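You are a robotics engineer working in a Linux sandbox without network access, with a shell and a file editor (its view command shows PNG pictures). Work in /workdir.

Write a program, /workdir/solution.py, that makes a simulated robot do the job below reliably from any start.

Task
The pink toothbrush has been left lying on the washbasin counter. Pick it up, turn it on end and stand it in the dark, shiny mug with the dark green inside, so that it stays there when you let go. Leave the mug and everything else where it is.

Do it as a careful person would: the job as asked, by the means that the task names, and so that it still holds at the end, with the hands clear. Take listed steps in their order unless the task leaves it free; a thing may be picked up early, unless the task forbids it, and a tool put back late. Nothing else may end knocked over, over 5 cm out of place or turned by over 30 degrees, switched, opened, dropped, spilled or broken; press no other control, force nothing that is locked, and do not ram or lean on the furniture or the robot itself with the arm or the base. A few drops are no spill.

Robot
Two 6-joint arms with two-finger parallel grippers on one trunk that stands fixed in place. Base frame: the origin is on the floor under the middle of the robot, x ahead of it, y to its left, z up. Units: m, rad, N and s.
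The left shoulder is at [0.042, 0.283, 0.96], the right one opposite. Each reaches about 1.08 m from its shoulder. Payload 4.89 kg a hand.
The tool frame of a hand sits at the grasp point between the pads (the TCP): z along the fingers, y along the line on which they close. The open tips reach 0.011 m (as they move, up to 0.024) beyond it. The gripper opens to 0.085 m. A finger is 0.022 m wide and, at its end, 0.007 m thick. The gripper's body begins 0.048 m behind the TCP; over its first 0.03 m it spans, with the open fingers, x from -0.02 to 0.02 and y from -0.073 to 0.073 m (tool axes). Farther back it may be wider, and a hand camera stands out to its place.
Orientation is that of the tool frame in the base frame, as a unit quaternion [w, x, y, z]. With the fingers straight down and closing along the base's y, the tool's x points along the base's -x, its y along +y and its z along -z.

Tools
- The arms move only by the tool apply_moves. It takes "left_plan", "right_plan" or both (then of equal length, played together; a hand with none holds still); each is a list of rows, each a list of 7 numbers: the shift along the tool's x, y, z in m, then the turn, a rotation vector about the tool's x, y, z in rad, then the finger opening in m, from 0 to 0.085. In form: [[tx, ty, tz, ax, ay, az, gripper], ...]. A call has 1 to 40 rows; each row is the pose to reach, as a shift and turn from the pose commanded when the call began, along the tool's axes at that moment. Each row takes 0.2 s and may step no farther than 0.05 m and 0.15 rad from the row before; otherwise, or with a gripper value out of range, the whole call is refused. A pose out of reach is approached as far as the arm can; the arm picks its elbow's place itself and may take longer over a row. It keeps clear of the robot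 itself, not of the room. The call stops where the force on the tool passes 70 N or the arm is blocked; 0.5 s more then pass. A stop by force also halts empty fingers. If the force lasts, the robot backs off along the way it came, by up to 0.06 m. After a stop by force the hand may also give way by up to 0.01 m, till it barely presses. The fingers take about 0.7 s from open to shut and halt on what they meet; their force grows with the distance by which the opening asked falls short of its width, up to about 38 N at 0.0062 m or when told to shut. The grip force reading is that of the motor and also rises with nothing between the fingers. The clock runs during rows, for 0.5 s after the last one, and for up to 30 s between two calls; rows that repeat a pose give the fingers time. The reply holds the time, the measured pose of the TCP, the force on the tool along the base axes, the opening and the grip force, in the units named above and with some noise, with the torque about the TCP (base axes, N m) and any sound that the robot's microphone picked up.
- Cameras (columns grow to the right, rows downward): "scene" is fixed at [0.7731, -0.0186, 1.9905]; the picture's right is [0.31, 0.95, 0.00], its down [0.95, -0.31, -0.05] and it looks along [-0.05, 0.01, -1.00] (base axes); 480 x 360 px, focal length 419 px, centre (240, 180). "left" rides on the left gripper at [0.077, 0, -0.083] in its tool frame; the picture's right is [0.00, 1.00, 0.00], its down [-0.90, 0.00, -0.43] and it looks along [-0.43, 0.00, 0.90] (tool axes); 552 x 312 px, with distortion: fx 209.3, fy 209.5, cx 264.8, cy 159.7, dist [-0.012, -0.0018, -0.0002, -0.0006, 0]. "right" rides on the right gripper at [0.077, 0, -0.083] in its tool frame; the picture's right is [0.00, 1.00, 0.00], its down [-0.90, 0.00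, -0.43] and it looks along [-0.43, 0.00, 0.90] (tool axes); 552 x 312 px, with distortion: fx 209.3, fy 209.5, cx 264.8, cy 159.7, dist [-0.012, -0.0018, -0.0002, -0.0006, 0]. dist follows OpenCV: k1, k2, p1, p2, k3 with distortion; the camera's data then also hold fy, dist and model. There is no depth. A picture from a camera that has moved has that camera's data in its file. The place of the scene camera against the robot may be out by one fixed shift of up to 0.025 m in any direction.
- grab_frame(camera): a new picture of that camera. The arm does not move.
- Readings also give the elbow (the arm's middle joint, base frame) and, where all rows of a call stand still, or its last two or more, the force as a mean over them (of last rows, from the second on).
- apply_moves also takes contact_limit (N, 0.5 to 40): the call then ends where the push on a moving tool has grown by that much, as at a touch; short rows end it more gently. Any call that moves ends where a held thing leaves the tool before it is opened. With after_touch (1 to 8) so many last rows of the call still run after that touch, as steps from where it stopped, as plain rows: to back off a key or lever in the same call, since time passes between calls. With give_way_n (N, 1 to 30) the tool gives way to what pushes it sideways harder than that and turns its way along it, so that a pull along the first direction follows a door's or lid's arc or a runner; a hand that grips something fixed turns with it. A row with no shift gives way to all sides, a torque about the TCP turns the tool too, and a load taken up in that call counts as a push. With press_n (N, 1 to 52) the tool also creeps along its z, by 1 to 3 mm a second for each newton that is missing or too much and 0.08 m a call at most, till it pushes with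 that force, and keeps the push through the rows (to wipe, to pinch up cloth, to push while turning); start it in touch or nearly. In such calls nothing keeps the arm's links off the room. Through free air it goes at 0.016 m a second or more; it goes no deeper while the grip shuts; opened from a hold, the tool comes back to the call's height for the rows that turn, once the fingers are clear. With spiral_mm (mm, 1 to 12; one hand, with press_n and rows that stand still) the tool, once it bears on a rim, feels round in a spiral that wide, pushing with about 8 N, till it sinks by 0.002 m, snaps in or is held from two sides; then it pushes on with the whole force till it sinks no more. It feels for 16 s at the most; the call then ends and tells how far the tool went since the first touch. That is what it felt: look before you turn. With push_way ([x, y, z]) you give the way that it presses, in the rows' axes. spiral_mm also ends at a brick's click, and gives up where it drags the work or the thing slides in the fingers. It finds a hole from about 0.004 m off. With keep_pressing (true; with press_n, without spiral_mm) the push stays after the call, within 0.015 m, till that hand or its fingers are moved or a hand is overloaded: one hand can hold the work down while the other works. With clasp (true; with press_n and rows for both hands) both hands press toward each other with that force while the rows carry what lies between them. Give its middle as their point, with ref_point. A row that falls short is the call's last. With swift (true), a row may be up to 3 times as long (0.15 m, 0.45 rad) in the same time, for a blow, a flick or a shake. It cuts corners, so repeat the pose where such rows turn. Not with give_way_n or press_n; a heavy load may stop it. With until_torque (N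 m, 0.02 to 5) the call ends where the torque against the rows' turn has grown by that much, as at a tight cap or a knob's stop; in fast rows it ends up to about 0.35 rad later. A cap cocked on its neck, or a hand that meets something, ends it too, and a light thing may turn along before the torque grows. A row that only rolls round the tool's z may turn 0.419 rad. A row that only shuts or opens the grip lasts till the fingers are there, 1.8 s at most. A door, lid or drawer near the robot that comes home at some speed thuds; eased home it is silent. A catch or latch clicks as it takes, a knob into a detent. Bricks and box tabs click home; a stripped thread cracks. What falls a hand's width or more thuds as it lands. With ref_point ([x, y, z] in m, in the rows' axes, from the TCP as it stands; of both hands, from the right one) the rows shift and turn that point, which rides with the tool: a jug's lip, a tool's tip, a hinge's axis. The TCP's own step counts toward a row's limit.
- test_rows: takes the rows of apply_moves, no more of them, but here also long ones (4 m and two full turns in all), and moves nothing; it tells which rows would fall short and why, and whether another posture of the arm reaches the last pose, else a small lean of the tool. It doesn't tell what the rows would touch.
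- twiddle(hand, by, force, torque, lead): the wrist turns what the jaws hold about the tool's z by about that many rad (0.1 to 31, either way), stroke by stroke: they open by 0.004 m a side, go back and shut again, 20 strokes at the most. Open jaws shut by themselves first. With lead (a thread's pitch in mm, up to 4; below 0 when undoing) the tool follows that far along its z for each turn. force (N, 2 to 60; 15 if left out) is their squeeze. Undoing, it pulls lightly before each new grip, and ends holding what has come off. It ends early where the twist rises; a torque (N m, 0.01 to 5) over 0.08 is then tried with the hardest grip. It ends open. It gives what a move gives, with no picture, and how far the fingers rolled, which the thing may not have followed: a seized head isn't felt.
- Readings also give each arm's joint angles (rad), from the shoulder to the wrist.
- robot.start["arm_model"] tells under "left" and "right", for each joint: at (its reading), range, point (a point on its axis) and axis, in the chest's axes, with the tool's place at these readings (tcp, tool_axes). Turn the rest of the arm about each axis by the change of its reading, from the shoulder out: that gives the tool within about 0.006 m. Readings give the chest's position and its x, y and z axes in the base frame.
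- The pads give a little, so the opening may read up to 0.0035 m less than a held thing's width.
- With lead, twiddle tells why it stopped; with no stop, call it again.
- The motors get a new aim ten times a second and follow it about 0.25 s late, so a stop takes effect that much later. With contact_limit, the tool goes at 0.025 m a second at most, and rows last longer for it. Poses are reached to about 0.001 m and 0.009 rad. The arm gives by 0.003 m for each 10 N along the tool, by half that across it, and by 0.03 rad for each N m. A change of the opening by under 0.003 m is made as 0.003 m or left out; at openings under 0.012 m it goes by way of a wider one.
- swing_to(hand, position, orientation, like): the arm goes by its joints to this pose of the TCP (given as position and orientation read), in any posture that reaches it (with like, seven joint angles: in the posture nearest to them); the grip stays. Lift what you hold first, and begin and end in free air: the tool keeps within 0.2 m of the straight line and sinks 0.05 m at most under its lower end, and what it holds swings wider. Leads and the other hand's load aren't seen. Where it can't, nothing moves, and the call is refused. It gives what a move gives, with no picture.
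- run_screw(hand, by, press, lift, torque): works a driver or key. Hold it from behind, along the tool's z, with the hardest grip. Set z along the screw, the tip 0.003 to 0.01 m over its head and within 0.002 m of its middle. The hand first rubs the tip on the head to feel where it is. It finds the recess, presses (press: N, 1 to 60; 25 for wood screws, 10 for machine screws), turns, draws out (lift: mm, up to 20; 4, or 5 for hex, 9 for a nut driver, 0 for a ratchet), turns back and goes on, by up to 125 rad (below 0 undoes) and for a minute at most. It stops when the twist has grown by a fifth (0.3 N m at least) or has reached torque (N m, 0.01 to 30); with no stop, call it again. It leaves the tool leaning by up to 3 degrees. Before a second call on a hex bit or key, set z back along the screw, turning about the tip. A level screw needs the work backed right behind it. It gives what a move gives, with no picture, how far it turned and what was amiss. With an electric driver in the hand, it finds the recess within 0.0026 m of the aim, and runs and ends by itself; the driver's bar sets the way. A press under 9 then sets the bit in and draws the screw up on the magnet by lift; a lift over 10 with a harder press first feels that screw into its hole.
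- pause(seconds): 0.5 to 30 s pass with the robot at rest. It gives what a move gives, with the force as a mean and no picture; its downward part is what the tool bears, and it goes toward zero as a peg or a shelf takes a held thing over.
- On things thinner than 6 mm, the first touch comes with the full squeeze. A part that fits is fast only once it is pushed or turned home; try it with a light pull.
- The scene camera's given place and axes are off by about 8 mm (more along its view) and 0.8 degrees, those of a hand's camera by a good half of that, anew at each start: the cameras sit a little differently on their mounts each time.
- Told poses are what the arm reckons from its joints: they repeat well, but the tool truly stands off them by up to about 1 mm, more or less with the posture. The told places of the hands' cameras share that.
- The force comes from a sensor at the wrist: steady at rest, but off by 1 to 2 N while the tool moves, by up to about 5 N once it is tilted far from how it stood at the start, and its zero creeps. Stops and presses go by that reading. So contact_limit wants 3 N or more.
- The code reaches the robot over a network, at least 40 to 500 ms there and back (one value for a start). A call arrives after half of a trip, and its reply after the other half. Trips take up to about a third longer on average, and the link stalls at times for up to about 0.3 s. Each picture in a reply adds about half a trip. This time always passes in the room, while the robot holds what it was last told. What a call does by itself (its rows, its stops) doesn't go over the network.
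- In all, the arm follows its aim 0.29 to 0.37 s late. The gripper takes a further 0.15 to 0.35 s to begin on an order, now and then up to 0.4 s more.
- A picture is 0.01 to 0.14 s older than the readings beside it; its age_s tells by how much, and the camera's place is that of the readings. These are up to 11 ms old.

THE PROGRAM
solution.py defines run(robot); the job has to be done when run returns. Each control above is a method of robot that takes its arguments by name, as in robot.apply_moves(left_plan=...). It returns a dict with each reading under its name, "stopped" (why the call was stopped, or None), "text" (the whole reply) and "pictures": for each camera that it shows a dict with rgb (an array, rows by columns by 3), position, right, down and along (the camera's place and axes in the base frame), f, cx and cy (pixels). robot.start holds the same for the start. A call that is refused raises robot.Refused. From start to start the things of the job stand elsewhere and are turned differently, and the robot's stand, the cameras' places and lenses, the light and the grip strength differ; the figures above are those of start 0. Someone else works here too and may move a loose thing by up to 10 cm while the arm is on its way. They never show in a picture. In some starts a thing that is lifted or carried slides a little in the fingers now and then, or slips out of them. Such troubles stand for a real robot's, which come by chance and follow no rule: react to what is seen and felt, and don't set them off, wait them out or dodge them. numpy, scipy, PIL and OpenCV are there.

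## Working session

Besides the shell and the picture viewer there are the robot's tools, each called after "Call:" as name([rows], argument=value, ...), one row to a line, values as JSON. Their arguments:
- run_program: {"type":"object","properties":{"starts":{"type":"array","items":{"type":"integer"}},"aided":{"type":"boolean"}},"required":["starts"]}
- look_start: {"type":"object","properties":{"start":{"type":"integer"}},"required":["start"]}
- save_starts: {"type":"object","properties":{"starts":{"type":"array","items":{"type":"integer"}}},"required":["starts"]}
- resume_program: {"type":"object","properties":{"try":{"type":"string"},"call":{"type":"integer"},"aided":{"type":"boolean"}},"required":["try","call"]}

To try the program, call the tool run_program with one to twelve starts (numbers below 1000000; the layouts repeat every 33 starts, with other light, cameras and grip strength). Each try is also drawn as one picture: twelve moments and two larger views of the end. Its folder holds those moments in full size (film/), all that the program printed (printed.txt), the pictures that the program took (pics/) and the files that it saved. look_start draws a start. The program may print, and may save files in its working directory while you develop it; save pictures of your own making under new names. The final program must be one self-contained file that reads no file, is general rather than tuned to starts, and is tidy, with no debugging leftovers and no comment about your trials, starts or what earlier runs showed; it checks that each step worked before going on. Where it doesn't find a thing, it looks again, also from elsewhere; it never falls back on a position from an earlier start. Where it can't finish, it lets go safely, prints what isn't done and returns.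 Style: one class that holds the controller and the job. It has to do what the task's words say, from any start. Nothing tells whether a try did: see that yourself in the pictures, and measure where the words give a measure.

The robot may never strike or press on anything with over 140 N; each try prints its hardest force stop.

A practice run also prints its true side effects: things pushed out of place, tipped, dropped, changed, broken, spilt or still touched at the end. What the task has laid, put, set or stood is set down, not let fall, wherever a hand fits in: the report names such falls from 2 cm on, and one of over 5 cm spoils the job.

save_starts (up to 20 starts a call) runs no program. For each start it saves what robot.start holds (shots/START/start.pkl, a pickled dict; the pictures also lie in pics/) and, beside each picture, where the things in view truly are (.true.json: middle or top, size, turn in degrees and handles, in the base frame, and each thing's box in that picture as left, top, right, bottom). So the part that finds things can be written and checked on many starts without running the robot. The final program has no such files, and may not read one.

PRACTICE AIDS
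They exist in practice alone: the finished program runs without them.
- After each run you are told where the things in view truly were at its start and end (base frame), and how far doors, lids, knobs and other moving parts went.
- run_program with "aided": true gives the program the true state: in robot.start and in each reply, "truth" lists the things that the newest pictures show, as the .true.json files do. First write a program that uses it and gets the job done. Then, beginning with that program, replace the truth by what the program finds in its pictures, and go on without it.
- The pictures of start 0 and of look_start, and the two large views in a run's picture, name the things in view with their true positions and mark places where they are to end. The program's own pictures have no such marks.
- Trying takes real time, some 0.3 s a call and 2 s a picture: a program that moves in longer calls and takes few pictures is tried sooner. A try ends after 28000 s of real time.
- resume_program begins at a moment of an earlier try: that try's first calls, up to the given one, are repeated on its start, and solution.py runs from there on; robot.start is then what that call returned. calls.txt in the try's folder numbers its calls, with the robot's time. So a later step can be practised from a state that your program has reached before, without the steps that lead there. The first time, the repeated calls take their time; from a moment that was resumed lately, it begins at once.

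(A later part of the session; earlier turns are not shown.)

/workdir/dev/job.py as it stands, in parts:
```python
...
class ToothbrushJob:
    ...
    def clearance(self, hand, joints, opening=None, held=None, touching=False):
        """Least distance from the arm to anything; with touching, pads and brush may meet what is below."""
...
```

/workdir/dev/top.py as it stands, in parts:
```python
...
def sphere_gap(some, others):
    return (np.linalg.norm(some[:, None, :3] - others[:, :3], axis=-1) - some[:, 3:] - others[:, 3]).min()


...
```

```bash
cd /workdir && cat dev/job.py; cat dev/build.sh; cat dev/fake.py; cat dev/t7.py; cat dev/util.py
```

```text
# ---------------------------------------------------------------- the job

class ToothbrushJob:
    """Looks, plans and moves until the brush is seen standing in the mug."""

    def __init__(self, robot):
        self.robot = robot
        self.reading = robot.start
        chest = make_pose(robot.start["chest position"], np.transpose(robot.start["chest axes"]))
        self.arms = {hand: read_arm(robot.start["arm_model"][hand], chest) for hand in HANDS}
        self.opening = dict.fromkeys(HANDS, WIDE)
        self.held = dict.fromkeys(HANDS)     # the brush in the tool frame
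        self.active = None                   # the hand that is not parked
        self.basin = basin_surface()
        self.stand = None                    # the washstand's pose
        self.scene_stand = None              # the same as the scene camera has it
        self.mug = None                      # the middle of its rim

    # ------------------------------------------------------------ readings

    def pose(self, hand):
        w, x, y, z = self.reading[hand + "_orientation"]
        return make_pose(self.reading[hand + "_position"], Rotation.from_quat([x, y, z, w]).as_matrix())

    def joints(self, hand):
        return np.array(self.reading[hand + "_joint angles"])[self.arms[hand].used]

    def gap(self, hand):
        return self.reading[hand + "_finger_gap"]

    def picture(self, camera):
        return self.robot.grab_frame(camera=camera)["pictures"][camera]

    def local(self, points):
        return apply(np.linalg.inv(self.stand), points)

    # ------------------------------------------------------------ keeping clear

    def clearance(self, hand, joints, opening=None, held=None, touching=False):
        """Least distance from the arm to anything; with touching, pads and brush may meet what is below."""
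        arm = self.arms[hand]
        riders = hand_spheres(self.opening[hand] if opening is None else opening)
        hand_count = len(riders)
        if held is not None:
            riders = np.vstack([riders, np.pad(brush_point(held, np.linspace(0.004, BRUSH_LENGTH - 0.004, 12)),
                                               ((0, 0), (0, 1)), constant_values=0.006)])
        spheres = arm_spheres(arm, joints, riders)
        centres, radii = spheres[:, :3], spheres[:, 3]
        local = self.local(centres)
        cabinet = np.array([[[COUNTER_X[0], COUNTER_Y[0], 0], [0.3, 0.5, COUNTER_TOP]]])
        below = np.where((bowl_radius(local) < 1) & (local[:, 2] > support_height(local)),
                         np.inf, box_distance(cabinet, local))
        below = np.minimum(below, self.basin.query(local, distance_upper_bound=0.15)[0])
        mug = np.full(len(centres), np.inf)
        if self.mug is not None:
            mug = np.hypot(np.maximum(np.linalg.norm(centres[:, :2] - self.mug[:2], axis=1) - MUG_RADIUS, 0),
                           np.maximum(centres[:, 2] - self.mug[2], 0))
        if touching:
            below[:8] = below[hand_count:len(riders)] = mug[hand_count:len(riders)] = np.inf
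        room = np.minimum.reduce([below, mug, box_distance(KEEP_OUT, local)]) - radii
        other = HANDS[1 - HANDS.index(hand)]
        other_arm = arm_spheres(self.arms[other], self.joints(other), hand_spheres(self.opening[other]))
        reaching = spheres[:len(riders)][riders[:, 2] > -0.13]
        own_links = spheres[len(riders):-3]
        return min(room.min(), sphere_gap(spheres, other_arm) - 0.02, sphere_gap(reaching, own_links),
                   (box_distance(TRUNK, reaching[:, :3]) - reaching[:, 3]).min())

    def room_at(self, hand, poses, **state):
        """The least clearance at these tool poses, lessened near a joint's end; -1 if one is out of reach."""
        least = ENOUGH_ROOM
        for pose in poses:
            joints = inverse(self.arms[hand], pose)
            if joints is None:
                return -1.0
            least = min(least, 0.1 * joint_slack(self.arms[hand], joints), self.clearance(hand, joints, **state))
        return least

    def leg(self, hand, start, goal, straight):
        """Joint angles from start to goal, the TCP on a straight line if asked; None if that can't be."""
        arm = self.arms[hand]
        ends = [forward(arm, joints)[0][:3, 3] for joints in (start, goal)]
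        count = 2 + int(max(np.abs(goal - start).max() / 0.08, np.linalg.norm(ends[1] - ends[0]) / 0.02))
        path = np.linspace(start, goal, count)
        if straight:
            for i, position in list(enumerate(np.linspace(*ends, count)))[1:-1]:
                joints = inverse(arm, make_pose(position, forward(arm, path[i])[0][:3, :3]))
                if joints is None or np.abs(joints - path[i - 1]).max() > 0.3:
                    return None
                path[i] = joints
        return path

    def route(self, hand, goal):
        """Tool poses on a clear way to the goal: direct if possible, else by way of higher points."""
        arm, here, held = self.arms[hand], self.pose(hand), self.held[hand]
        start, end = self.joints(hand), inverse(arm, goal)
        if end is None:
            raise Setback(f"the {hand} hand can't reach its goal")
        tight_ends = [(pose[:3, 3], self.clearance(hand, joints, held=held))
                      for pose, joints in ((here, start), (goal, end))]

        def clear_leg(a, b):
            for straight in (True, False):
                path = self.leg(hand, a, b, straight)
                if path is None:
                    continue
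                poses = [forward(arm, joints)[0] for joints in path]
                if all(self.clearance(hand, joints, held=held) > min(PATH_MARGIN, *(
                        room - 0.003 + 0.1 * np.linalg.norm(pose[:3, 3] - place) for place, room in tight_ends))
                       for joints, pose in zip(path, poses)):
                    return poses[1:]
            return None

        halfway = (start + end) / 2
        detours = [[]]
        for rise in (0.04, 0.08, 0.15):
            ups = [inverse(arm, shifted(pose, rise * UP)) for pose in (here, forward(arm, halfway)[0], goal)]
            detours += [[ups[1]], [ups[0]], [ups[2]], [ups[0], ups[2]]]
        spread = np.random.default_rng(0).normal(size=(150, 6)) * np.linspace(0.1, 0.7, 150)[:, None]
        detours += [[inverse(arm, forward(arm, halfway + change)[0])] for change in spread]
        for stops in detours:
            if any(stop is None or self.clearance(hand, stop, held=held) < PATH_MARGIN for stop in stops):
                continue
            poses = []
            for a, b in zip([start] + stops, stops + [end]):
                part = clear_leg(a, b)
                if part is None:
                    break
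                poses += part
            else:
                return poses[:-1] + [goal]
        raise Setback(f"no clear way for the {hand} hand")

    # ------------------------------------------------------------ moving

    def send(self, hand, poses, **options):
        """One call of apply_moves through these poses; returns why it stopped, if it did."""
        here = self.pose(hand)
        rows = [[*apply(np.linalg.inv(here), pose[:3, 3]), *turn_between(here, pose), self.opening[hand]]
                for pose in poses]
        self.reading = self.robot.apply_moves(**{hand + "_plan": np.array(rows).tolist()}, **options)
        dbg('send', hand, len(rows), options, self.reading["stopped"], self.pose(hand)[:3, 3], 'err', self.pose(hand)[:3, 3] - poses[-1][:3, 3], 'gap', self.gap(hand), 'F', self.reading[hand + '_force'], self.reading['time_s'])
        if self.held[hand] is not None and self.opening[hand] == SHUT and self.gap(hand) < EMPTY_GAP:
            self.held[hand] = None
            raise Setback("the brush has slipped out of the fingers")
        return self.reading["stopped"]

    def move(self, hand, poses, step=0.035, touch=None):
        """Moves through the poses; with touch (N), ends at a contact and tells whether there was one."""
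        rows = spaced([self.pose(hand), *poses], step, 0.11)
        rows.append(rows[-1])
        options = {"contact_limit": touch} if touch else {}
        for part in np.array_split(rows, -(-len(rows) // 22)):
            stopped = self.send(hand, part, **options)
            if stopped and touch:
                return True
            here = self.pose(hand)
            if (stopped or np.linalg.norm(here[:3, 3] - part[-1][:3, 3]) > 0.012
                    or np.linalg.norm(turn_between(here, part[-1])) > 0.08):
                raise Setback(f"the {hand} hand did not arrive ({stopped or 'out of reach'})")
        return False

    def set_fingers(self, hand, opening):
        self.opening[hand] = opening
        self.send(hand, [self.pose(hand)] * 3)

    def travel(self, hand, goal):
        """Takes a hand to the goal on a clear way, the other one being parked first."""
        if self.active != hand:
            self.park(HANDS[1 - HANDS.index(hand)])
            self.active = hand
        self.move(hand, self.route(hand, goal))

    def park(self, hand):
        """Folds an arm up over its base, away from the counter."""
        base = self.arms[hand].points[0]
        outward = np.sign(base[1])
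        places = [make_pose(base * [1, 1, 0] + 0.3 * heading(yaw) + 1.28 * UP, axes_from(-UP, -heading(yaw)))
                  for yaw in outward * np.radians([0, 35, -35])]
        places = [place for place in places if self.room_at(hand, [place]) >= ENOUGH_ROOM]
        if not places:
            raise Setback(f"no place to park the {hand} hand")
        goal = max(places, key=lambda place: min(np.linalg.norm(self.local(place[:3, 3])[:2]), 0.9))
        if np.linalg.norm(goal[:3, 3] - self.pose(hand)[:3, 3]) > 0.02:
            self.move(hand, self.route(hand, goal))

    # ------------------------------------------------------------ looking

    def viewpoint(self, hand, target, distance, bearing=0.0, least_slant=10):
        """The steepest free pose from which the hand's camera has the target above the fingers."""
        way = turn(bearing * UP) @ unit(reject(target - self.arms[hand].points[0], UP))
        for slant, farther in itertools.product(np.radians(range(least_slant, 66, 5)), (1, 1.2)):
            sight = np.sin(slant) * way - np.cos(slant) * UP
            tilt = slant + np.radians(8) - CAMERA_PITCH
            rotation = axes_from(np.sin(tilt) * way - np.cos(tilt) * UP, -way)
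            pose = make_pose(target - farther * distance * sight - rotation @ CAMERA_IN_TOOL, rotation)
            if self.room_at(hand, [pose], held=self.held[hand]) > PATH_MARGIN:
                return pose
        return None

    def view(self, hand, target, distance, **how):
        pose = self.viewpoint(hand, target, distance, **how)
        if pose is None:
            return None
        self.travel(hand, pose)
        return self.picture(hand)

    def nearer_hand(self, point):
        return min(HANDS, key=lambda hand: np.linalg.norm(point - self.arms[hand].points[1]))

    def overviews(self, spots):
        """Pictures with the washstand's pose in each, from more and more places."""
        if self.active:
            yield self.picture(self.active), self.stand
        yield self.picture("scene"), self.scene_stand
        if self.active and self.held[self.active] is not None:
            return
        for y, bearing in itertools.product(spots, (0.0, 0.5)):
            target = apply(self.stand, [-0.05, y, COUNTER_TOP])
            pic = self.view(self.nearer_hand(target), target, 0.36, bearing=bearing)
            if pic is not None:
                yield pic, self.stand
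                yield self.picture("scene"), self.scene_stand

    def find_washstand(self):
        for pic in (self.robot.start["pictures"]["scene"], None, *HANDS):
            pic = pic if isinstance(pic, dict) else self.picture(pic or "scene")
            score, place = fit_washstand(pic, spot_washstand(pic))
            if score > WASHSTAND_SEEN:
                self.stand = self.scene_stand = level_pose(*place)
                dbg('scene stand', score, place)
                return place
        raise Setback("the washstand is not to be seen")

    def survey_washstand(self, hand, place):
        """The scene camera is out by centimetres, so a hand's camera measures the washstand again."""
        for bearing in (0.0, 0.4, -0.4):
            pic = self.view(hand, apply(self.stand, [-0.05, -0.05, COUNTER_TOP]), 0.38, bearing=bearing)
            if pic is not None:
                score, better = fit_washstand(pic, place)
                dbg('hand stand', score, better)
                if score > WASHSTAND_SEEN:
                    self.stand = level_pose(*better)
                    return
        raise Setback("the washstand is not to be seen from the hand")

    def find_mug(self):
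        pictures = itertools.chain([(self.picture("scene"), self.scene_stand)], self.overviews((0.28, 0, -0.3)))
        for pic, stand in pictures:
            score, rim = spot_mug(pic, stand)
            dbg('mug', score, rim)
            if score > MUG_SEEN:
                self.mug = apply(self.stand @ np.linalg.inv(stand), rim)
                return
        raise Setback("the mug is not to be seen")

    def as_lying(self, brush, eye):
        """A sighted brush put at the counter's height, unless it is over the bowl."""
        middle = brush_point(brush, BRUSH_BALANCE)
        if bowl_radius(self.local(middle)) < 1:
            return brush
        return Brush(brush.foot + (COUNTER_TOP + BRUSH_AXIS_HEIGHT - brush.foot[2]) * UP, brush.axis)

    def find_brush(self):
        for pic, stand in self.overviews((-0.3, 0, 0.28)):
            score, lead, brush = spot_brush(pic, stand)
            dbg('brush', score, lead, brush)
            if score > 0.7:
                return self.as_lying(carried(self.stand @ np.linalg.inv(stand), brush), pic["position"])
        raise Setback("the brush is not to be seen")

    # ------------------------------------------------------------ planning

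    def grasp_room(self, hand, brush, grip):
        pose = grasp_pose(brush, grip)
        poses = [pose, backed_off(pose, STAND_OFF / 2), backed_off(pose, STAND_OFF), shifted(pose, LIFT * UP)]
        return self.room_at(hand, poses, opening=AJAR, touching=True)

    def neck_grip(self, hand, brush):
        """(room, grip) of the best grip with which this hand can go on to stand the brush in the mug."""
        options = []
        for pitch, skew in itertools.product((35, 30, 40, 25), (0, 6, -6)):
            grip = Grip(NECK_GRIP, np.radians(pitch), 0.0, np.radians(skew), 1)
            room = self.grasp_room(hand, brush, grip)
            options.append((room - 2e-4 * abs(pitch - 35) - 1e-3 * abs(skew), grip))
        return max(options, key=lambda option: option[0])

    def plan_shift(self, placer, brush):
        """(hand, grip, new place) to lay the brush where the placing hand can take it by the neck."""
        places = []
        for x, y, yaw in itertools.product((-0.12, -0.08, -0.03), (-0.33, -0.3, -0.27), np.radians(range(0, 360, 20))):
            place = Brush(np.array([x, y, COUNTER_TOP + BRUSH_AXIS_HEIGHT]) - heading(yaw) * BRUSH_LENGTH / 2,
                          heading(yaw))
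            body = brush_point(place, np.linspace(0, BRUSH_LENGTH, 7))
            if (basin_radius(body).min() > 1.1 and box_distance(KEEP_OUT, body).min() > 0.025
                    and (body[:, :2] > [COUNTER_X[0] + 0.015, COUNTER_Y[0] + 0.015]).all()):
                place = carried(self.stand, place)
                grip = Grip(NECK_GRIP, np.radians(35), 0.0, 0.0, 1)
                places.append((self.grasp_room(placer, place, grip), place))
        best_room = max(room for room, _ in places)
        places = [place for room, place in places if room > max(best_room - 0.005, SNUG)]
        places.sort(key=lambda place: abs(angle_about(UP, brush.axis, place.axis)))
        options = []
        for hand, pitch, side in itertools.product(HANDS, (0, 15, -15, 30, -30), (1, -1)):
            grip = Grip(BRUSH_BALANCE, np.radians(pitch), 0.0, 0.0, side)
            options.append((self.grasp_room(hand, brush, grip) - 2e-4 * abs(pitch) + 0.002 * side, hand, grip))
        for room, hand, grip in sorted(options, key=lambda option: -option[0]):
            for place in places if room > 0 else ():
                if self.grasp_room(hand, place, grip) > SNUG:
                    return hand, grip, place
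        raise Setback("there is no room to take hold of the brush")

    def mug_pose(self, held, way, short=0.0, height=MUG_FLOOR):
        """Tool pose with the leaning brush's end over the mug's middle, or short of it, at a height over the counter."""
        foot = self.mug - (short + 0.004) * way + (height - MUG_HEIGHT) * UP
        return holding_pose(held, Brush(foot, np.cos(LEAN) * UP - np.sin(LEAN) * way), way)

    def way_to_mug(self, hand, held):
        """(room, level direction) of the roomiest approach to the mug."""
        ahead = unit(reject(self.mug - self.arms[hand].points[1], UP))
        options = []
        for bearing in np.radians(range(-50, 51, 10)):
            way = turn(bearing * UP) @ ahead
            down = self.mug_pose(held, way)
            poses = [down, backed_off(down, STAND_OFF), self.mug_pose(held, way, height=HOVER),
                     self.mug_pose(held, way, MUG_LOOK, HOVER)]
            mug, self.mug = self.mug, None
            options.append((self.room_at(hand, poses, opening=AJAR) - 0.005 * abs(bearing), way))
            self.mug = mug
        return max(options, key=lambda option: option[0])

    # ------------------------------------------------------------ steps

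    def pick_up(self, hand, brush, grip):
        """Returns False, touching nothing, if the close look shows the brush elsewhere than planned."""
        self.opening[hand] = AJAR
        self.travel(hand, backed_off(grasp_pose(brush, grip), STAND_OFF))
        pic = self.picture(hand)
        score, lead, seen = spot_brush(pic, self.stand)
        dbg('close', score, lead, seen, grip)
        seen = self.as_lying(seen, pic["position"])
        if (score < BRUSH_SEEN or np.linalg.norm(seen.foot - brush.foot) > 0.025
                or seen.axis @ brush.axis < np.cos(0.12)):
            return False
        grasp = grasp_pose(seen, grip)
        self.move(hand, [backed_off(grasp, STAND_OFF / 2), shifted(grasp, 0.008 * UP)], step=0.02)
        if self.move(hand, [shifted(grasp, -0.006 * UP)], step=0.002, touch=4):
            dbg('touch at', self.pose(hand)[2, 3] - grasp[2, 3])
            grasp = shifted(grasp, (self.pose(hand)[2, 3] - grasp[2, 3] + 0.002) * UP)
        self.move(hand, [grasp])
        self.picture(hand)
        self.set_fingers(hand, SHUT)
        if not EMPTY_GAP < self.gap(hand) < 0.018:
            raise Setback("the fingers did not close on the brush")
        self.held[hand] = centred(carried(np.linalg.inv(self.pose(hand)), seen), grip.station)
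        self.picture(hand)
        self.move(hand, [shifted(grasp, LIFT * UP)], step=0.015)
        self.picture(hand)
        return True

    def let_go(self, hand):
        self.held[hand] = None
        self.set_fingers(hand, AJAR)
        self.move(hand, [backed_off(self.pose(hand), STAND_OFF)], step=0.02)

    def lay_down(self, hand, place, grip):
        down = grasp_pose(place, grip)
        self.travel(hand, shifted(down, LIFT * UP))
        self.move(hand, [shifted(down, 0.01 * UP)], step=0.015)
        self.move(hand, [shifted(down, -0.004 * UP)], step=0.002, touch=4)
        self.let_go(hand)

    def put_in_mug(self, hand):
        held = self.held[hand]
        _, way = self.way_to_mug(hand, held)
        over_basin = apply(self.stand, [-0.04, -0.06, COUNTER_TOP + 0.045])
        upright = self.mug_pose(held, way)
        self.travel(hand, shifted(upright, over_basin - apply(upright, held.foot)))
        self.picture(hand)
        self.picture("scene")
        self.travel(hand, self.mug_pose(held, way, MUG_LOOK, HOVER + 0.015))
        score, rim = spot_mug(self.picture(hand), self.stand)
        dbg('mug look', score, rim)
        if score > MUG_SEEN:
            self.mug = rim
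        self.move(hand, [self.mug_pose(held, way, height=HOVER)], step=0.02)
        dbg('mug look', spot_mug(self.picture(hand), self.stand))
        self.move(hand, [self.mug_pose(held, way, height=MUG_HEIGHT - 0.03)], step=0.005, touch=4)
        dbg('mug look', spot_mug(self.picture(hand), self.stand))
        self.move(hand, [self.mug_pose(held, way, height=0.016)], step=0.005, touch=4)
        self.move(hand, [self.mug_pose(held, way, height=-0.006)], step=0.0015, touch=3)
        dbg('foot at', apply(self.pose(hand), held.foot) - COUNTER_TOP * UP)
        self.picture(hand)
        self.picture("scene")
        self.let_go(hand)
        self.picture(hand)
        self.view(hand, self.mug, 0.25, least_slant=45)
        self.robot.pause(seconds=5)
        self.picture(hand)
        self.picture("scene")

    def attempt(self):
        self.find_mug()
        placer = self.nearer_hand(self.mug)
        brush = self.find_brush()
        room, grip = self.neck_grip(placer, brush)
        dbg('neck grip', room, grip)
        if room > SNUG:
            if self.pick_up(placer, brush, grip):
                self.put_in_mug(placer)
                return True
        else:
            hand, grip, place = self.plan_shift(placer, brush)
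            dbg('shift', hand, grip, place)
            if self.pick_up(hand, brush, grip):
                self.lay_down(hand, place, grip)
        return False

    def run(self):
        place = self.find_washstand()
        self.find_mug()
        self.survey_washstand(self.nearer_hand(self.mug), place)
        for _ in range(4):
            if self.attempt():
                return


def run(robot):
    ToothbrushJob(robot).run()
cd /workdir
( cat dev/top.py dev/job.py; cat <<'F'


def dbg(*a):
    with np.printoptions(precision=4, suppress=True, linewidth=250):
        print(*[round(float(x), 4) if isinstance(x, (float, np.floating)) else x for x in a])
F
) > solution.py
python3 -c "import solution"
"""Kinematic stand-in for planning checks"""
import sys,time,pickle,json; sys.path.insert(0,'/workdir')
import solution as S
from solution import *
np.set_printoptions(precision=3,suppress=True,linewidth=200)
class Fake:
    class Refused(Exception): pass
    def __init__(s,i):
        s.start=pickle.load(open(f'/workdir/shots/{i}/start.pkl','rb')); s.r=dict(s.start)
        s.T={t['name']:t for t in json.load(open(f'/workdir/shots/{i}/pics/000_scene.true.json'))['things']}
        s.rows=0
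    def apply_moves(s,left_plan=None,right_plan=None,**k):
        h='left' if left_plan else 'right'; rows=np.array(left_plan or right_plan); s.rows+=len(rows)
        d=np.diff(np.vstack([np.zeros(7),rows]),axis=0)
        assert np.linalg.norm(d[:,:3],axis=1).max()<0.05 and np.linalg.norm(d[:,3:6],axis=1).max()<0.15, d
        T=s.job.pose(h)@make_pose(rows[-1,:3],turn(rows[-1,3:6])); q=inverse(s.job.arms[h],T)
        s.r=dict(s.r); x,y,z,w=Rotation.from_matrix(T[:3,:3]).as_quat()
        s.r[h+'_position']=T[:3,3]; s.r[h+'_orientation']=[w,x,y,z]; s.r[h+'_joint angles']=np.insert(q,2,0)
        s.r[h+'_finger_gap']=max(rows[-1,6],0.008); return s.r
    def grab_frame(s,camera): return s.start
    def pause(s,seconds): return s.r
def make(i):
    f=Fake(i); j=ToothbrushJob(f); f.job=j
    pl=j.find_washstand(); sc,pl=fit_washstand(f.start['pictures']['right'],pl); j.stand=level_pose(*pl)
    j.mug=np.array(f.T['tooth mug']['centre'])+0.05*UP
    b=f.T['toothbrush']; u=heading(np.radians(b['yaw'])); br=Brush(np.array([*b['centre'][:2],0.842])-0.092*u,u)
    return f,j,br
import sys; sys.path.insert(0,'/workdir/dev')
from fake import *
S.dbg=lambda *a:None
for i in range(33):
    f,j,br=make(i); t=time.time(); out=str(i)
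    try:
        P=j.nearer_hand(j.mug); out+=' '+P
        v=j.viewpoint(P,apply(j.stand,[-0.05,-0.05,COUNTER_TOP]),0.38); j.travel(P,v)
        room,g=j.neck_grip(P,br); out+=' neck %.3f p%.0f s%.0f'%(room,np.degrees(g.pitch),np.degrees(g.skew))
        if room<=SNUG:
            h,g,pl=j.plan_shift(P,br); out+=' SHIFT %s p%.0f side %d room %.3f to %s turn %.0f'%(h,np.degrees(g.pitch),g.camera_side,j.grasp_room(h,br,g),j.local(brush_point(pl,0.092))[:2],np.degrees(angle_about(UP,br.axis,pl.axis)))
            j.opening[h]=AJAR; G=grasp_pose(br,g); j.travel(h,backed_off(G,STAND_OFF)); j.move(h,[G]); j.held[h]=centred(carried(np.linalg.inv(G),br),g.station); j.opening[h]=0; j.move(h,[shifted(G,LIFT*UP)])
            j.lay_down(h,pl,g); br=pl; room,g=j.neck_grip(P,br); out+=' then %.3f'%room
        j.opening[P]=AJAR; G=grasp_pose(br,g); j.travel(P,backed_off(G,STAND_OFF)); j.move(P,[G]); j.held[P]=centred(carried(np.linalg.inv(G),br),g.station); j.opening[P]=0; j.move(P,[shifted(G,LIFT*UP)])
        r,way=j.way_to_mug(P,j.held[P]); out+=' mug room %.3f way %.0f q %s'%(r,np.degrees(np.arctan2(way[1],way[0])),inverse(j.arms[P],j.mug_pose(j.held[P],way)))
        S.spot_mug=lambda *a:(0,None)
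        j.put_in_mug(P)
    except Setback as e: out+=' FAIL %s'%e
    print(out,'rows',f.rows,'%.1fs'%(time.time()-t))
import cv2, numpy as np, json, pickle
def loadpic(path):
    d=json.load(open(path.replace('.png','.json')))
    for k in ('position','right','down','along'): d[k]=np.array(d[k])
    d['rgb']=cv2.imread(path)[...,::-1].copy()
    return d
def project(p,P):
    d=P-p['position']; z=d@p['along']; x=(d@p['right'])/z; y=(d@p['down'])/z
    k=p.get('dist',[0]*5); r2=x*x+y*y; s=1+k[0]*r2+k[1]*r2*r2
    return np.stack([p['cx']+p['f']*x*s, p['cy']+p.get('fy',p['f'])*y*s],-1)
```

```bash
cd /workdir && python3 - <<'E'
p='dev/job.py'; s=open(p).read()
s=s.replace('''    def clearance(self, hand, joints, opening=None, held=None, touching=False):
        """Least distance from the arm to anything; with touching, pads and brush may meet what is below."""''','''    def clearance(self, hand, joints, opening=None, held=None, touching=False):
        """Least distance from the arm to anything; with touching, pads and brush may meet what is below.

        An arm that is still at work doesn't count for the other one, as it will be parked first.
        """''')
s=s.replace('''        return min(room.min(), sphere_gap(spheres, other_arm) - 0.02, sphere_gap(reaching, own_links),
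''','''        between_arms = np.inf if other == self.active else sphere_gap(spheres, other_arm) - 0.02
        return min(room.min(), between_arms, sphere_gap(reaching, own_links),
''')
open(p,'w').write(s)
E
bash dev/build.sh; python3 dev/t7.py
```

```text
0 left neck -1.000 p35 s0 SHIFT left p0 side 1 room 0.024 to [-0.12 -0.33] turn -95 then 0.024 mug room 0.035 way -5 q [0.093 1.075 1.058 3.354 1.576 0.002] rows 198 1.4s
1 left neck -1.000 p35 s0 SHIFT right p0 side 1 room 0.024 to [-0.12 -0.3 ] turn 87 then 0.024 mug room 0.035 way -6 q [0.117 1.11  0.984 3.315 1.575 0.002] rows 254 1.1s
2 left neck -1.000 p35 s0 SHIFT right p0 side 1 room 0.024 to [-0.12 -0.3 ] turn -86 then 0.024 mug room 0.035 way -3 q [0.048 1.116 1.046 3.471 1.573 0.001] rows 263 1.2s
3 left neck -1.000 p35 s0 SHIFT right p0 side 1 room 0.024 to [-0.12 -0.3 ] turn -36 then 0.024 mug room 0.035 way -3 q [0.048 1.116 1.045 3.47  1.574 0.001] rows 257 1.2s
4 left neck -1.000 p35 s0 SHIFT left p0 side 1 room 0.024 to [-0.12 -0.3 ] turn 93 then 0.024 mug room 0.035 way -5 q [0.086 1.015 1.185 3.422 1.574 0.001] rows 187 1.0s
5 left neck 0.018 p35 s6 mug room 0.035 way -3 q [0.047 1.074 1.059 3.355 1.572 0.   ] rows 166 0.6s
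6 left neck 0.023 p25 s0 mug room 0.030 way -23 q [-0.09   1.174  0.994  3.542  1.095 -0.091] rows 143 0.7s
7 left neck 0.015 p25 s-6 mug room 0.032 way -22 q [-0.088  1.173  0.995  3.543  1.098 -0.09 ] rows 151 0.6s
8 left neck -1.000 p35 s0 FAIL there is no room to take hold of the brush rows 24 0.3s
9 left neck 0.024 p35 s0 mug room 0.035 way -3 q [0.051 0.932 1.363 3.517 1.573 0.001] rows 150 0.6s
10 left neck -1.000 p35 s0 SHIFT left p0 side 1 room 0.024 to [-0.12 -0.3 ] turn -56 then 0.024 mug room 0.035 way -2 q [0.048 1.117 1.044 3.47  1.576 0.001] rows 185 1.1s
11 right neck 0.020 p30 s0 mug room 0.024 way -47 q [-0.064  1.05   1.182  3.451  2.291  0.238] rows 152 0.9s
12 left neck -1.000 p35 s0 SHIFT right p0 side 1 room 0.024 to [-0.12 -0.3 ] turn -69 then 0.024 mug room 0.035 way -1 q [0.015 1.032 1.229 3.571 1.576 0.002] rows 261 1.4s
13 left neck -1.000 p35 s0 SHIFT right p0 side 1 room 0.024 to [-0.12 -0.3 ] turn -52 then 0.024 mug room 0.035 way -3 q [0.048 1.116 1.045 3.471 1.573 0.001] rows 259 1.3s
14 left neck 0.024 p35 s0 mug room 0.035 way -2 q [0.048 1.074 1.059 3.355 1.576 0.002] rows 142 0.7s
15 left neck -1.000 p35 s0 SHIFT left p0 side 1 room 0.024 to [-0.12 -0.33] turn -82 then 0.024 mug room 0.035 way 2 q [-0.024  1.076  1.056  3.354  1.575  0.002] rows 202 1.5s
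16 left neck 0.012 p35 s-6 mug room 0.035 way 3 q [-0.052  0.868  1.502  3.593  1.577  0.002] rows 162 0.6s
17 left neck -1.000 p35 s0 SHIFT left p0 side 1 room 0.024 to [-0.12 -0.3 ] turn -74 then 0.024 mug room 0.035 way -2 q [0.048 1.117 1.044 3.47  1.576 0.001] rows 187 1.1s
18 left neck 0.017 p25 s6 mug room 0.030 way -22 q [-0.089  1.173  0.995  3.543  1.098 -0.09 ] rows 139 0.6s
19 left neck 0.006 p35 s-6 SHIFT right p0 side 1 room 0.024 to [-0.08 -0.33] turn -17 then 0.024 mug room 0.035 way -3 q [ 0.044  1.073  1.062  3.356  1.561 -0.004] rows 267 1.2s
20 left neck 0.024 p35 s0 mug room 0.035 way -2 q [0.048 1.075 1.058 3.354 1.576 0.002] rows 157 1.0s
21 left neck 0.018 p30 s6 mug room 0.035 way -7 q [0.115 1.151 0.969 3.429 1.571 0.   ] rows 142 0.6s
22 left neck -1.000 p35 s0 SHIFT right p0 side 1 room 0.024 to [-0.08 -0.33] turn -20 then 0.024 mug room 0.035 way -6 q [0.117 1.11  0.983 3.315 1.575 0.002] rows 266 1.1s
23 left neck 0.024 p35 s0 mug room 0.035 way -3 q [ 0.047  1.073  1.06   3.356  1.571 -0.   ] rows 152 0.7s
24 left neck 0.024 p35 s0 mug room 0.035 way -5 q [0.086 1.015 1.186 3.423 1.573 0.001] rows 148 0.6s
25 left neck 0.024 p35 s0 mug room 0.035 way -5 q [0.086 1.015 1.186 3.422 1.576 0.002] rows 158 0.6s
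26 left neck -1.000 p35 s0 SHIFT left p0 side 1 room 0.024 to [-0.12 -0.3 ] turn -46 then 0.024 mug room 0.035 way -3 q [0.048 1.117 1.044 3.47  1.575 0.001] rows 183 1.1s
27 left neck 0.018 p35 s6 mug room 0.035 way -5 q [0.086 1.015 1.185 3.422 1.574 0.001] rows 165 0.6s
28 left neck 0.024 p35 s0 mug room 0.035 way -7 q [ 0.121  0.879  1.479  3.58   1.57  -0.   ] rows 151 0.7s
29 left neck -1.000 p35 s0 SHIFT right p0 side 1 room 0.024 to [-0.12 -0.3 ] turn 105 then 0.024 mug room 0.035 way -5 q [0.086 1.015 1.186 3.422 1.576 0.002] rows 255 1.1s
30 left neck 0.024 p35 s0 mug room 0.035 way -5 q [0.086 1.015 1.185 3.422 1.575 0.001] rows 155 0.7s
31 left neck -1.000 p35 s0 SHIFT left p0 side 1 room 0.024 to [-0.12 -0.3 ] turn 118 then 0.024 mug room 0.035 way -6 q [0.116 1.109 0.984 3.315 1.574 0.001] rows 189 0.9s
32 left neck -1.000 p35 s0 SHIFT right p0 side 1 room 0.024 to [-0.08 -0.33] turn 19 then 0.024 mug room 0.035 way -5 q [0.085 1.015 1.186 3.422 1.573 0.001] rows 294 1.1s
```

Call:
run_program(starts=[9])

```text
start 9: the program ran to its end; ended at 55 s after 38 calls; force stops 0; side effects: none; picture: runs/004_start9/film.png
truly, at the start (base frame, m): toothbrush middle [0.535, -0.139, 0.844], turned 64.0 degrees; tooth mug middle [1.008, 0.238, 0.887], turned 135.0 degrees
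truly, at the end (base frame, m): toothbrush middle [0.986, 0.243, 0.917], turned 176.0 degrees; tooth mug middle [1.008, 0.238, 0.887], turned 135.0 degrees; body milk bottle cap middle [1.085, 0.187, 0.98], turned -145.0 degrees; cologne bottle cap middle [1.014, 0.126, 0.94], turned -165.0 degrees; bleach bottle cap middle [0.335, -0.742, 1.113], turned -165.0 degrees; beard wash bottle cap middle [1.088, 0.119, 0.955], turned -155.0 degrees; cigarette lighter middle [0.923, 0.253, 0.843], turned 170.0 degrees; body milk bottle middle [1.085, 0.187, 0.911], turned -145.0 degrees; cologne bottle middle [1.014, 0.126, 0.887], turned -165.0 degrees; hair rinse bottle cap middle [1.147, 0.129, 0.965], turned -155.0 degrees; bath cleaner bottle cap middle [0.456, -0.607, 1.058], turned -150.0 degrees; beard wash bottle middle [1.088, 0.12, 0.898], turned -155.0 degrees; tile cleaner trigger middle [0.463, -0.666, 1.059], turned to -0.0 degrees (shut 0.0, open 22.0); hair rinse bottle middle [1.147, 0.129, 0.903], turned -155.0 degrees; hair tonic bottle cap middle [1.077, -0.019, 0.995], turned -125.0 degrees; clear caddy middle [1.156, 0.053, 0.899], turned -135.0 degrees
truly, parts that move: full flush button slides from 0 (shut) to 8 (open) mm: -0 at the start, -0 to -0 on the way, -0 at the end; basin tap turns from 0 (shut) to 28 (open) degrees: -0 at the start, -0 to -0 on the way, -0 at the end; vanity top drawer slides from 0 (shut) to 160 (open) mm: 0 at the start, 0 to 0 on the way, 0 at the end; third hair clip jaw turns from 0 (shut) to 45 (open) degrees: -0 at the start, -0 to -0 on the way, -0 at the end; tile cleaner trigger turns from 0 (shut) to 22 (open) degrees: -0 at the start, -0 to -0 on the way, -0 at the end
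0.0003] gap 0.0346 F [0.0, -0.7, 0.0] 14.2
close 1.1372 0.1658 Brush(foot=array([ 0.495 , -0.2199,  0.8438]), axis=array([0.4401, 0.898 , 0.    ])) Grip(station=0.128, pitch=np.float64(0.6108652381980153), roll=0.0, skew=np.float64(0.0), camera_side=1)
send left 5 {} None [ 0.5536 -0.1017  0.8718] err [ 0.0002 -0.001  -0.0002] gap 0.0346 F [-0.5, -0.3, 0.5] 17.1
send left 8 {'contact_limit': 4} stopped in row 7 (left hand): the force on the tool changed by as much as was asked; the commanded pose now lies on the row's line, as far along as the tool got [ 0.5537 -0.1004  0.8616] err [0.0003 0.0003 0.0036] gap 0.0346 F [-0.4, -0.5, 1.0] 19.1
touch at -0.0024
send left 2 {} None [ 0.5527 -0.1003  0.8636] err [-0.0007  0.0004  0.    ] gap 0.0346 F [-0.2, -0.1, 0.1] 20.1
send left 3 {} None [ 0.5537 -0.1004  0.8638] err [ 0.001  -0.0001  0.0002] gap 0.0101 F [-0.5, -0.1, 0.1] 21.9
send left 3 {} None [ 0.5524 -0.1013  0.893 ] err [-0.001  -0.0006 -0.0006] gap 0.0101 F [-0.1, -0.4, -0.3] 23.2
send left 12 {} None [ 0.6262 -0.0896  0.989 ] err [0.0001 0.0007 0.0009] gap 0.0101 F [-2.7, 0.4, 0.3] 26.6
send left 11 {} None [ 0.7014 -0.0798  1.0047] err [-0.0006 -0.0006 -0.0003] gap 0.0097 F [-2.5, 2.2, 0.5] 29.4
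send left 12 {} None [0.8788 0.2436 1.089 ] err [ 0.001   0.0003 -0.001 ] gap 0.0094 F [-2.6, 2.0, -0.1] 32.8
mug look 0.8785 [1.0133 0.2371 0.937 ]
send left 5 {} None [0.9534 0.2399 1.0745] err [-0.0004 -0.0002 -0.0005] gap 0.0094 F [-3.0, 2.3, 0.4] 34.6
mug look (np.float32(0.53432477), array([1.0123, 0.2377, 0.937 ]))
send left 10 {'contact_limit': 4} None [0.9539 0.2406 1.0301] err [0.0001 0.0005 0.0001] gap 0.0094 F [-2.5, 2.2, 0.7] 37.4
mug look (np.float32(0.82013535), array([1.0161, 0.2377, 0.937 ]))
send left 12 {'contact_limit': 4} None [0.9536 0.2404 0.9759] err [-0.0002  0.0003 -0.0001] gap 0.0094 F [-2.5, 2.2, 1.1] 40.6
send left 16 {'contact_limit': 3} stopped in row 7 (left hand): the force on the tool changed by as much as was asked; the commanded pose now lies on the row's line, as far along as the tool got [0.9536 0.2397 0.9708] err [-0.0002 -0.0004  0.0168] gap 0.0094 F [-2.9, 2.3, 1.1] 42.5
foot at [1.009  0.2369 0.0108]
send left 3 {} None [0.9535 0.2398 0.9709] err [-0.0001  0.0001  0.0001] gap 0.0338 F [-2.6, 2.4, 0.5] 44.6
send left 5 {} None [0.8883 0.2434 0.9949] err [0.0006 0.0005 0.0003] gap 0.0338 F [-2.4, 2.4, 0.2] 46.3
send left 8 {} None [0.9444 0.2503 1.0753] err [ 0.0001 -0.     -0.0003] gap 0.0338 F [-1.3, 0.9, 0.8] 48.7
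```

View /workdir/runs/004_start9/film.png

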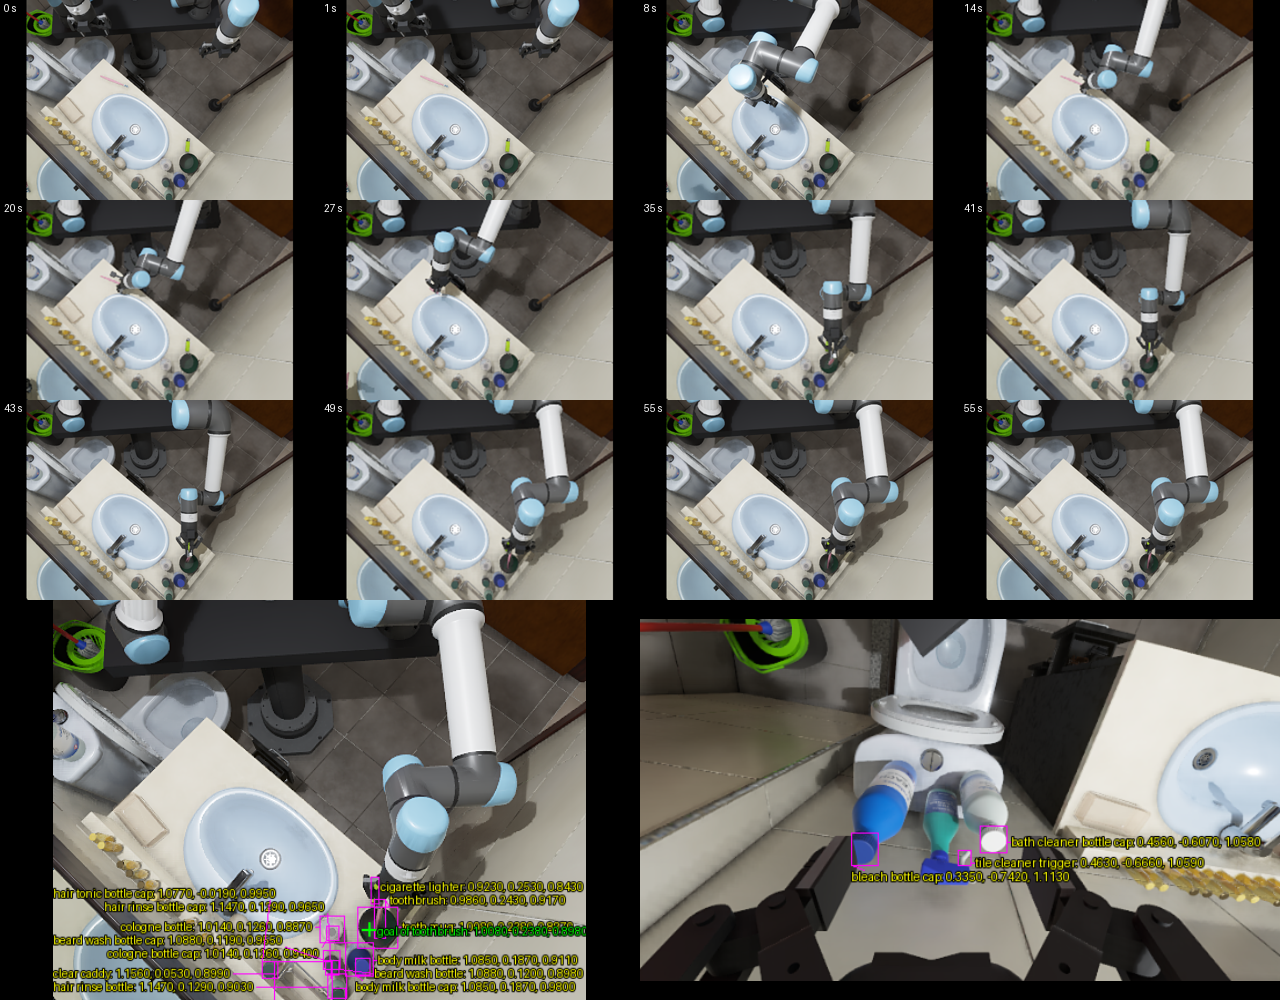

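```bash
cd /workdir && ls runs/004_start9/pics runs/004_start9/film; head -30 runs/004_start9/printed.txt | cut -c1-250; cat dev/mont.py
```

```text
runs/004_start9/film:
00_0s.png
01_1s.png
02_8s.png
03_14s.png
04_20s.png
05_27s.png
06_35s.png
07_41s.png
08_43s.png
09_49s.png
10_55s.png
11_55s.png

runs/004_start9/pics:
000_left.json
000_left.png
000_right.json
000_right.png
000_scene.json
000_scene.png
001_scene.json
001_scene.png
005_left.json
005_left.png
006_scene.json
006_scene.png
007_left.json
007_left.png
010_left.json
010_left.png
015_left.json
015_left.png
017_left.json
017_left.png
019_left.json
019_left.png
023_left.json
023_left.png
024_scene.json
024_scene.png
026_left.json
026_left.png
028_left.json
028_left.png
031_left.json
031_left.png
035_left.json
035_left.png
036_scene.json
036_scene.png
039_left.json
039_left.png
042_left.json
042_left.png
045_left.json
045_left.png
046_scene.json
046_scene.png
scene stand 0.9303 [ 0.7979 -0.0492 -0.7812]
mug 0.6484 [0.9853 0.2562 0.937 ]
send right 16 {} None [ 0.3054 -0.5924  1.2799] err [-0.0003 -0.0004 -0.0001] gap 0.0853 F [0.7, -0.3, 0.4] 4.5
send left 14 {} None [ 0.7065 -0.0355  1.1178] err [-0.0002 -0.0005  0.0001] gap 0.0853 F [0.3, 0.0, 0.4] 8.2
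hand stand 0.835 [ 0.8282 -0.068  -0.787 ]
mug 0.6459 [0.9851 0.2562 0.937 ]
brush 1.1922 0.2157 Brush(foot=array([ 0.4951, -0.224 ,  0.8486]), axis=array([0.4447, 0.8957, 0.    ]))
neck grip 0.0238 Grip(station=0.128, pitch=np.float64(0.6108652381980153), roll=0.0, skew=np.float64(0.0), camera_side=1)
send left 18 {} None [ 0.5725 -0.0693  0.9216] err [ 0.0005 -0.0002  0.0003] gap 0.0346 F [0.0, -0.7, 0.0] 14.2
close 1.1372 0.1658 Brush(foot=array([ 0.495 , -0.2199,  0.8438]), axis=array([0.4401, 0.898 , 0.    ])) Grip(station=0.128, pitch=np.float64(0.6108652381980153), roll=0.0, skew=np.float64(0.0), camera_side=1)
send left 5 {} None [ 0.5536 -0.1017  0.8718] err [ 0.0002 -0.001  -0.0002] gap 0.0346 F [-0.5, -0.3, 0.5] 17.1
send left 8 {'contact_limit': 4} stopped in row 7 (left hand): the force on the tool changed by as much as was asked; the commanded pose now lies on the row's line, as far along as the tool got [ 0.5537 -0.1004  0.8616] err [0.0003 0.0003 0.0036] gap
touch at -0.0024
send left 2 {} None [ 0.5527 -0.1003  0.8636] err [-0.0007  0.0004  0.    ] gap 0.0346 F [-0.2, -0.1, 0.1] 20.1
send left 3 {} None [ 0.5537 -0.1004  0.8638] err [ 0.001  -0.0001  0.0002] gap 0.0101 F [-0.5, -0.1, 0.1] 21.9
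send left 3 {} None [ 0.5524 -0.1013  0.893 ] err [-0.001  -0.0006 -0.0006] gap 0.0101 F [-0.1, -0.4, -0.3] 23.2
send left 12 {} None [ 0.6262 -0.0896  0.989 ] err [0.0001 0.0007 0.0009] gap 0.0101 F [-2.7, 0.4, 0.3] 26.6
send left 11 {} None [ 0.7014 -0.0798  1.0047] err [-0.0006 -0.0006 -0.0003] gap 0.0097 F [-2.5, 2.2, 0.5] 29.4
send left 12 {} None [0.8788 0.2436 1.089 ] err [ 0.001   0.0003 -0.001 ] gap 0.0094 F [-2.6, 2.0, -0.1] 32.8
mug look 0.8785 [1.0133 0.2371 0.937 ]
send left 5 {} None [0.9534 0.2399 1.0745] err [-0.0004 -0.0002 -0.0005] gap 0.0094 F [-3.0, 2.3, 0.4] 34.6
mug look (np.float32(0.53432477), array([1.0123, 0.2377, 0.937 ]))
send left 10 {'contact_limit': 4} None [0.9539 0.2406 1.0301] err [0.0001 0.0005 0.0001] gap 0.0094 F [-2.5, 2.2, 0.7] 37.4
mug look (np.float32(0.82013535), array([1.0161, 0.2377, 0.937 ]))
send left 12 {'contact_limit': 4} None [0.9536 0.2404 0.9759] err [-0.0002  0.0003 -0.0001] gap 0.0094 F [-2.5, 2.2, 1.1] 40.6
send left 16 {'contact_limit': 3} stopped in row 7 (left hand): the force on the tool changed by as much as was asked; the commanded pose now lies on the row's line, as far along as the tool got [0.9536 0.2397 0.9708] err [-0.0002 -0.0004  0.0168] ga
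foot at [1.009  0.2369 0.0108]
send left 3 {} None [0.9535 0.2398 0.9709] err [-0.0001  0.0001  0.0001] gap 0.0338 F [-2.6, 2.4, 0.5] 44.6
send left 5 {} None [0.8883 0.2434 0.9949] err [0.0006 0.0005 0.0003] gap 0.0338 F [-2.4, 2.4, 0.2] 46.3
send left 8 {} None [0.9444 0.2503 1.0753] err [ 0.0001 -0.     -0.0003] gap 0.0338 F [-1.3, 0.9, 0.8] 48.7
import cv2, numpy as np, sys
def mont(files,out,cols=3,scale=1.0):
    ims=[]
    for f in files:
        im=cv2.imread(f) if isinstance(f,str) else f
        im=cv2.resize(im,None,fx=scale,fy=scale,interpolation=cv2.INTER_CUBIC)
        if isinstance(f,str): cv2.putText(im,f.split('/')[1][:18]+' '+f.split('/')[-1][:-4],(5,15),0,0.5,(0,255,255),1)
        ims.append(im)
    H=max(i.shape[0] for i in ims); W=max(i.shape[1] for i in ims)
    rows=(len(ims)+cols-1)//cols
    M=np.zeros((rows*H,cols*W,3),np.uint8)
    for k,im in enumerate(ims): M[k//cols*H:k//cols*H+im.shape[0],k%cols*W:k%cols*W+im.shape[1]]=im
    cv2.imwrite(out,M)
if __name__=='__main__':
    mont(sys.argv[4:],sys.argv[1],int(sys.argv[2]),float(sys.argv[3]))
```

```bash
cd /workdir && python3 dev/mont.py /tmp/m.png 3 1.0 runs/004_start9/pics/0{10,15,17,19,23,26,28,31,35,39,42,45}_left.png
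```

```text
(no output)
```

View /tmp/m.png

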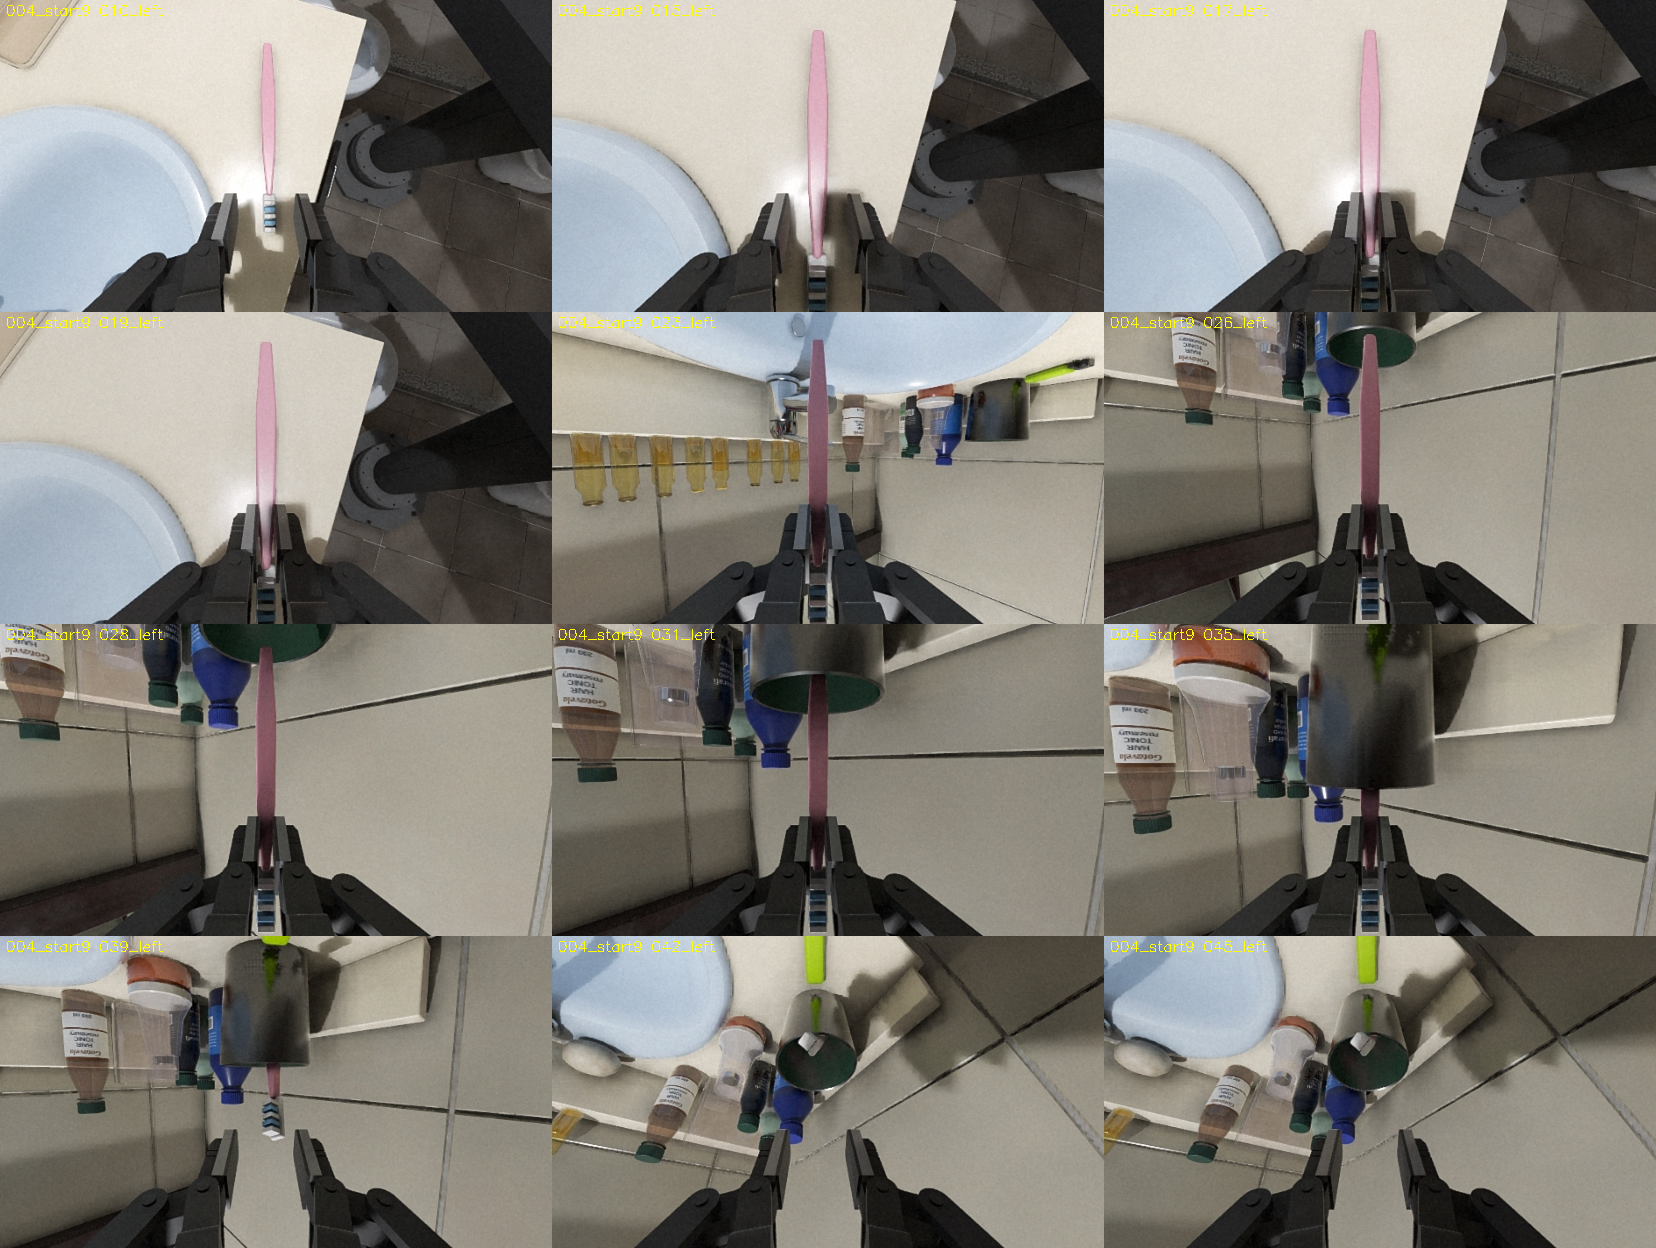

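```bash
cd /workdir && sed -i 's/foot = self.mug - (short + 0.004) \* way/foot = self.mug - (short + 0.018) * way/' dev/job.py && bash dev/build.sh
```

```text
(no output)
```

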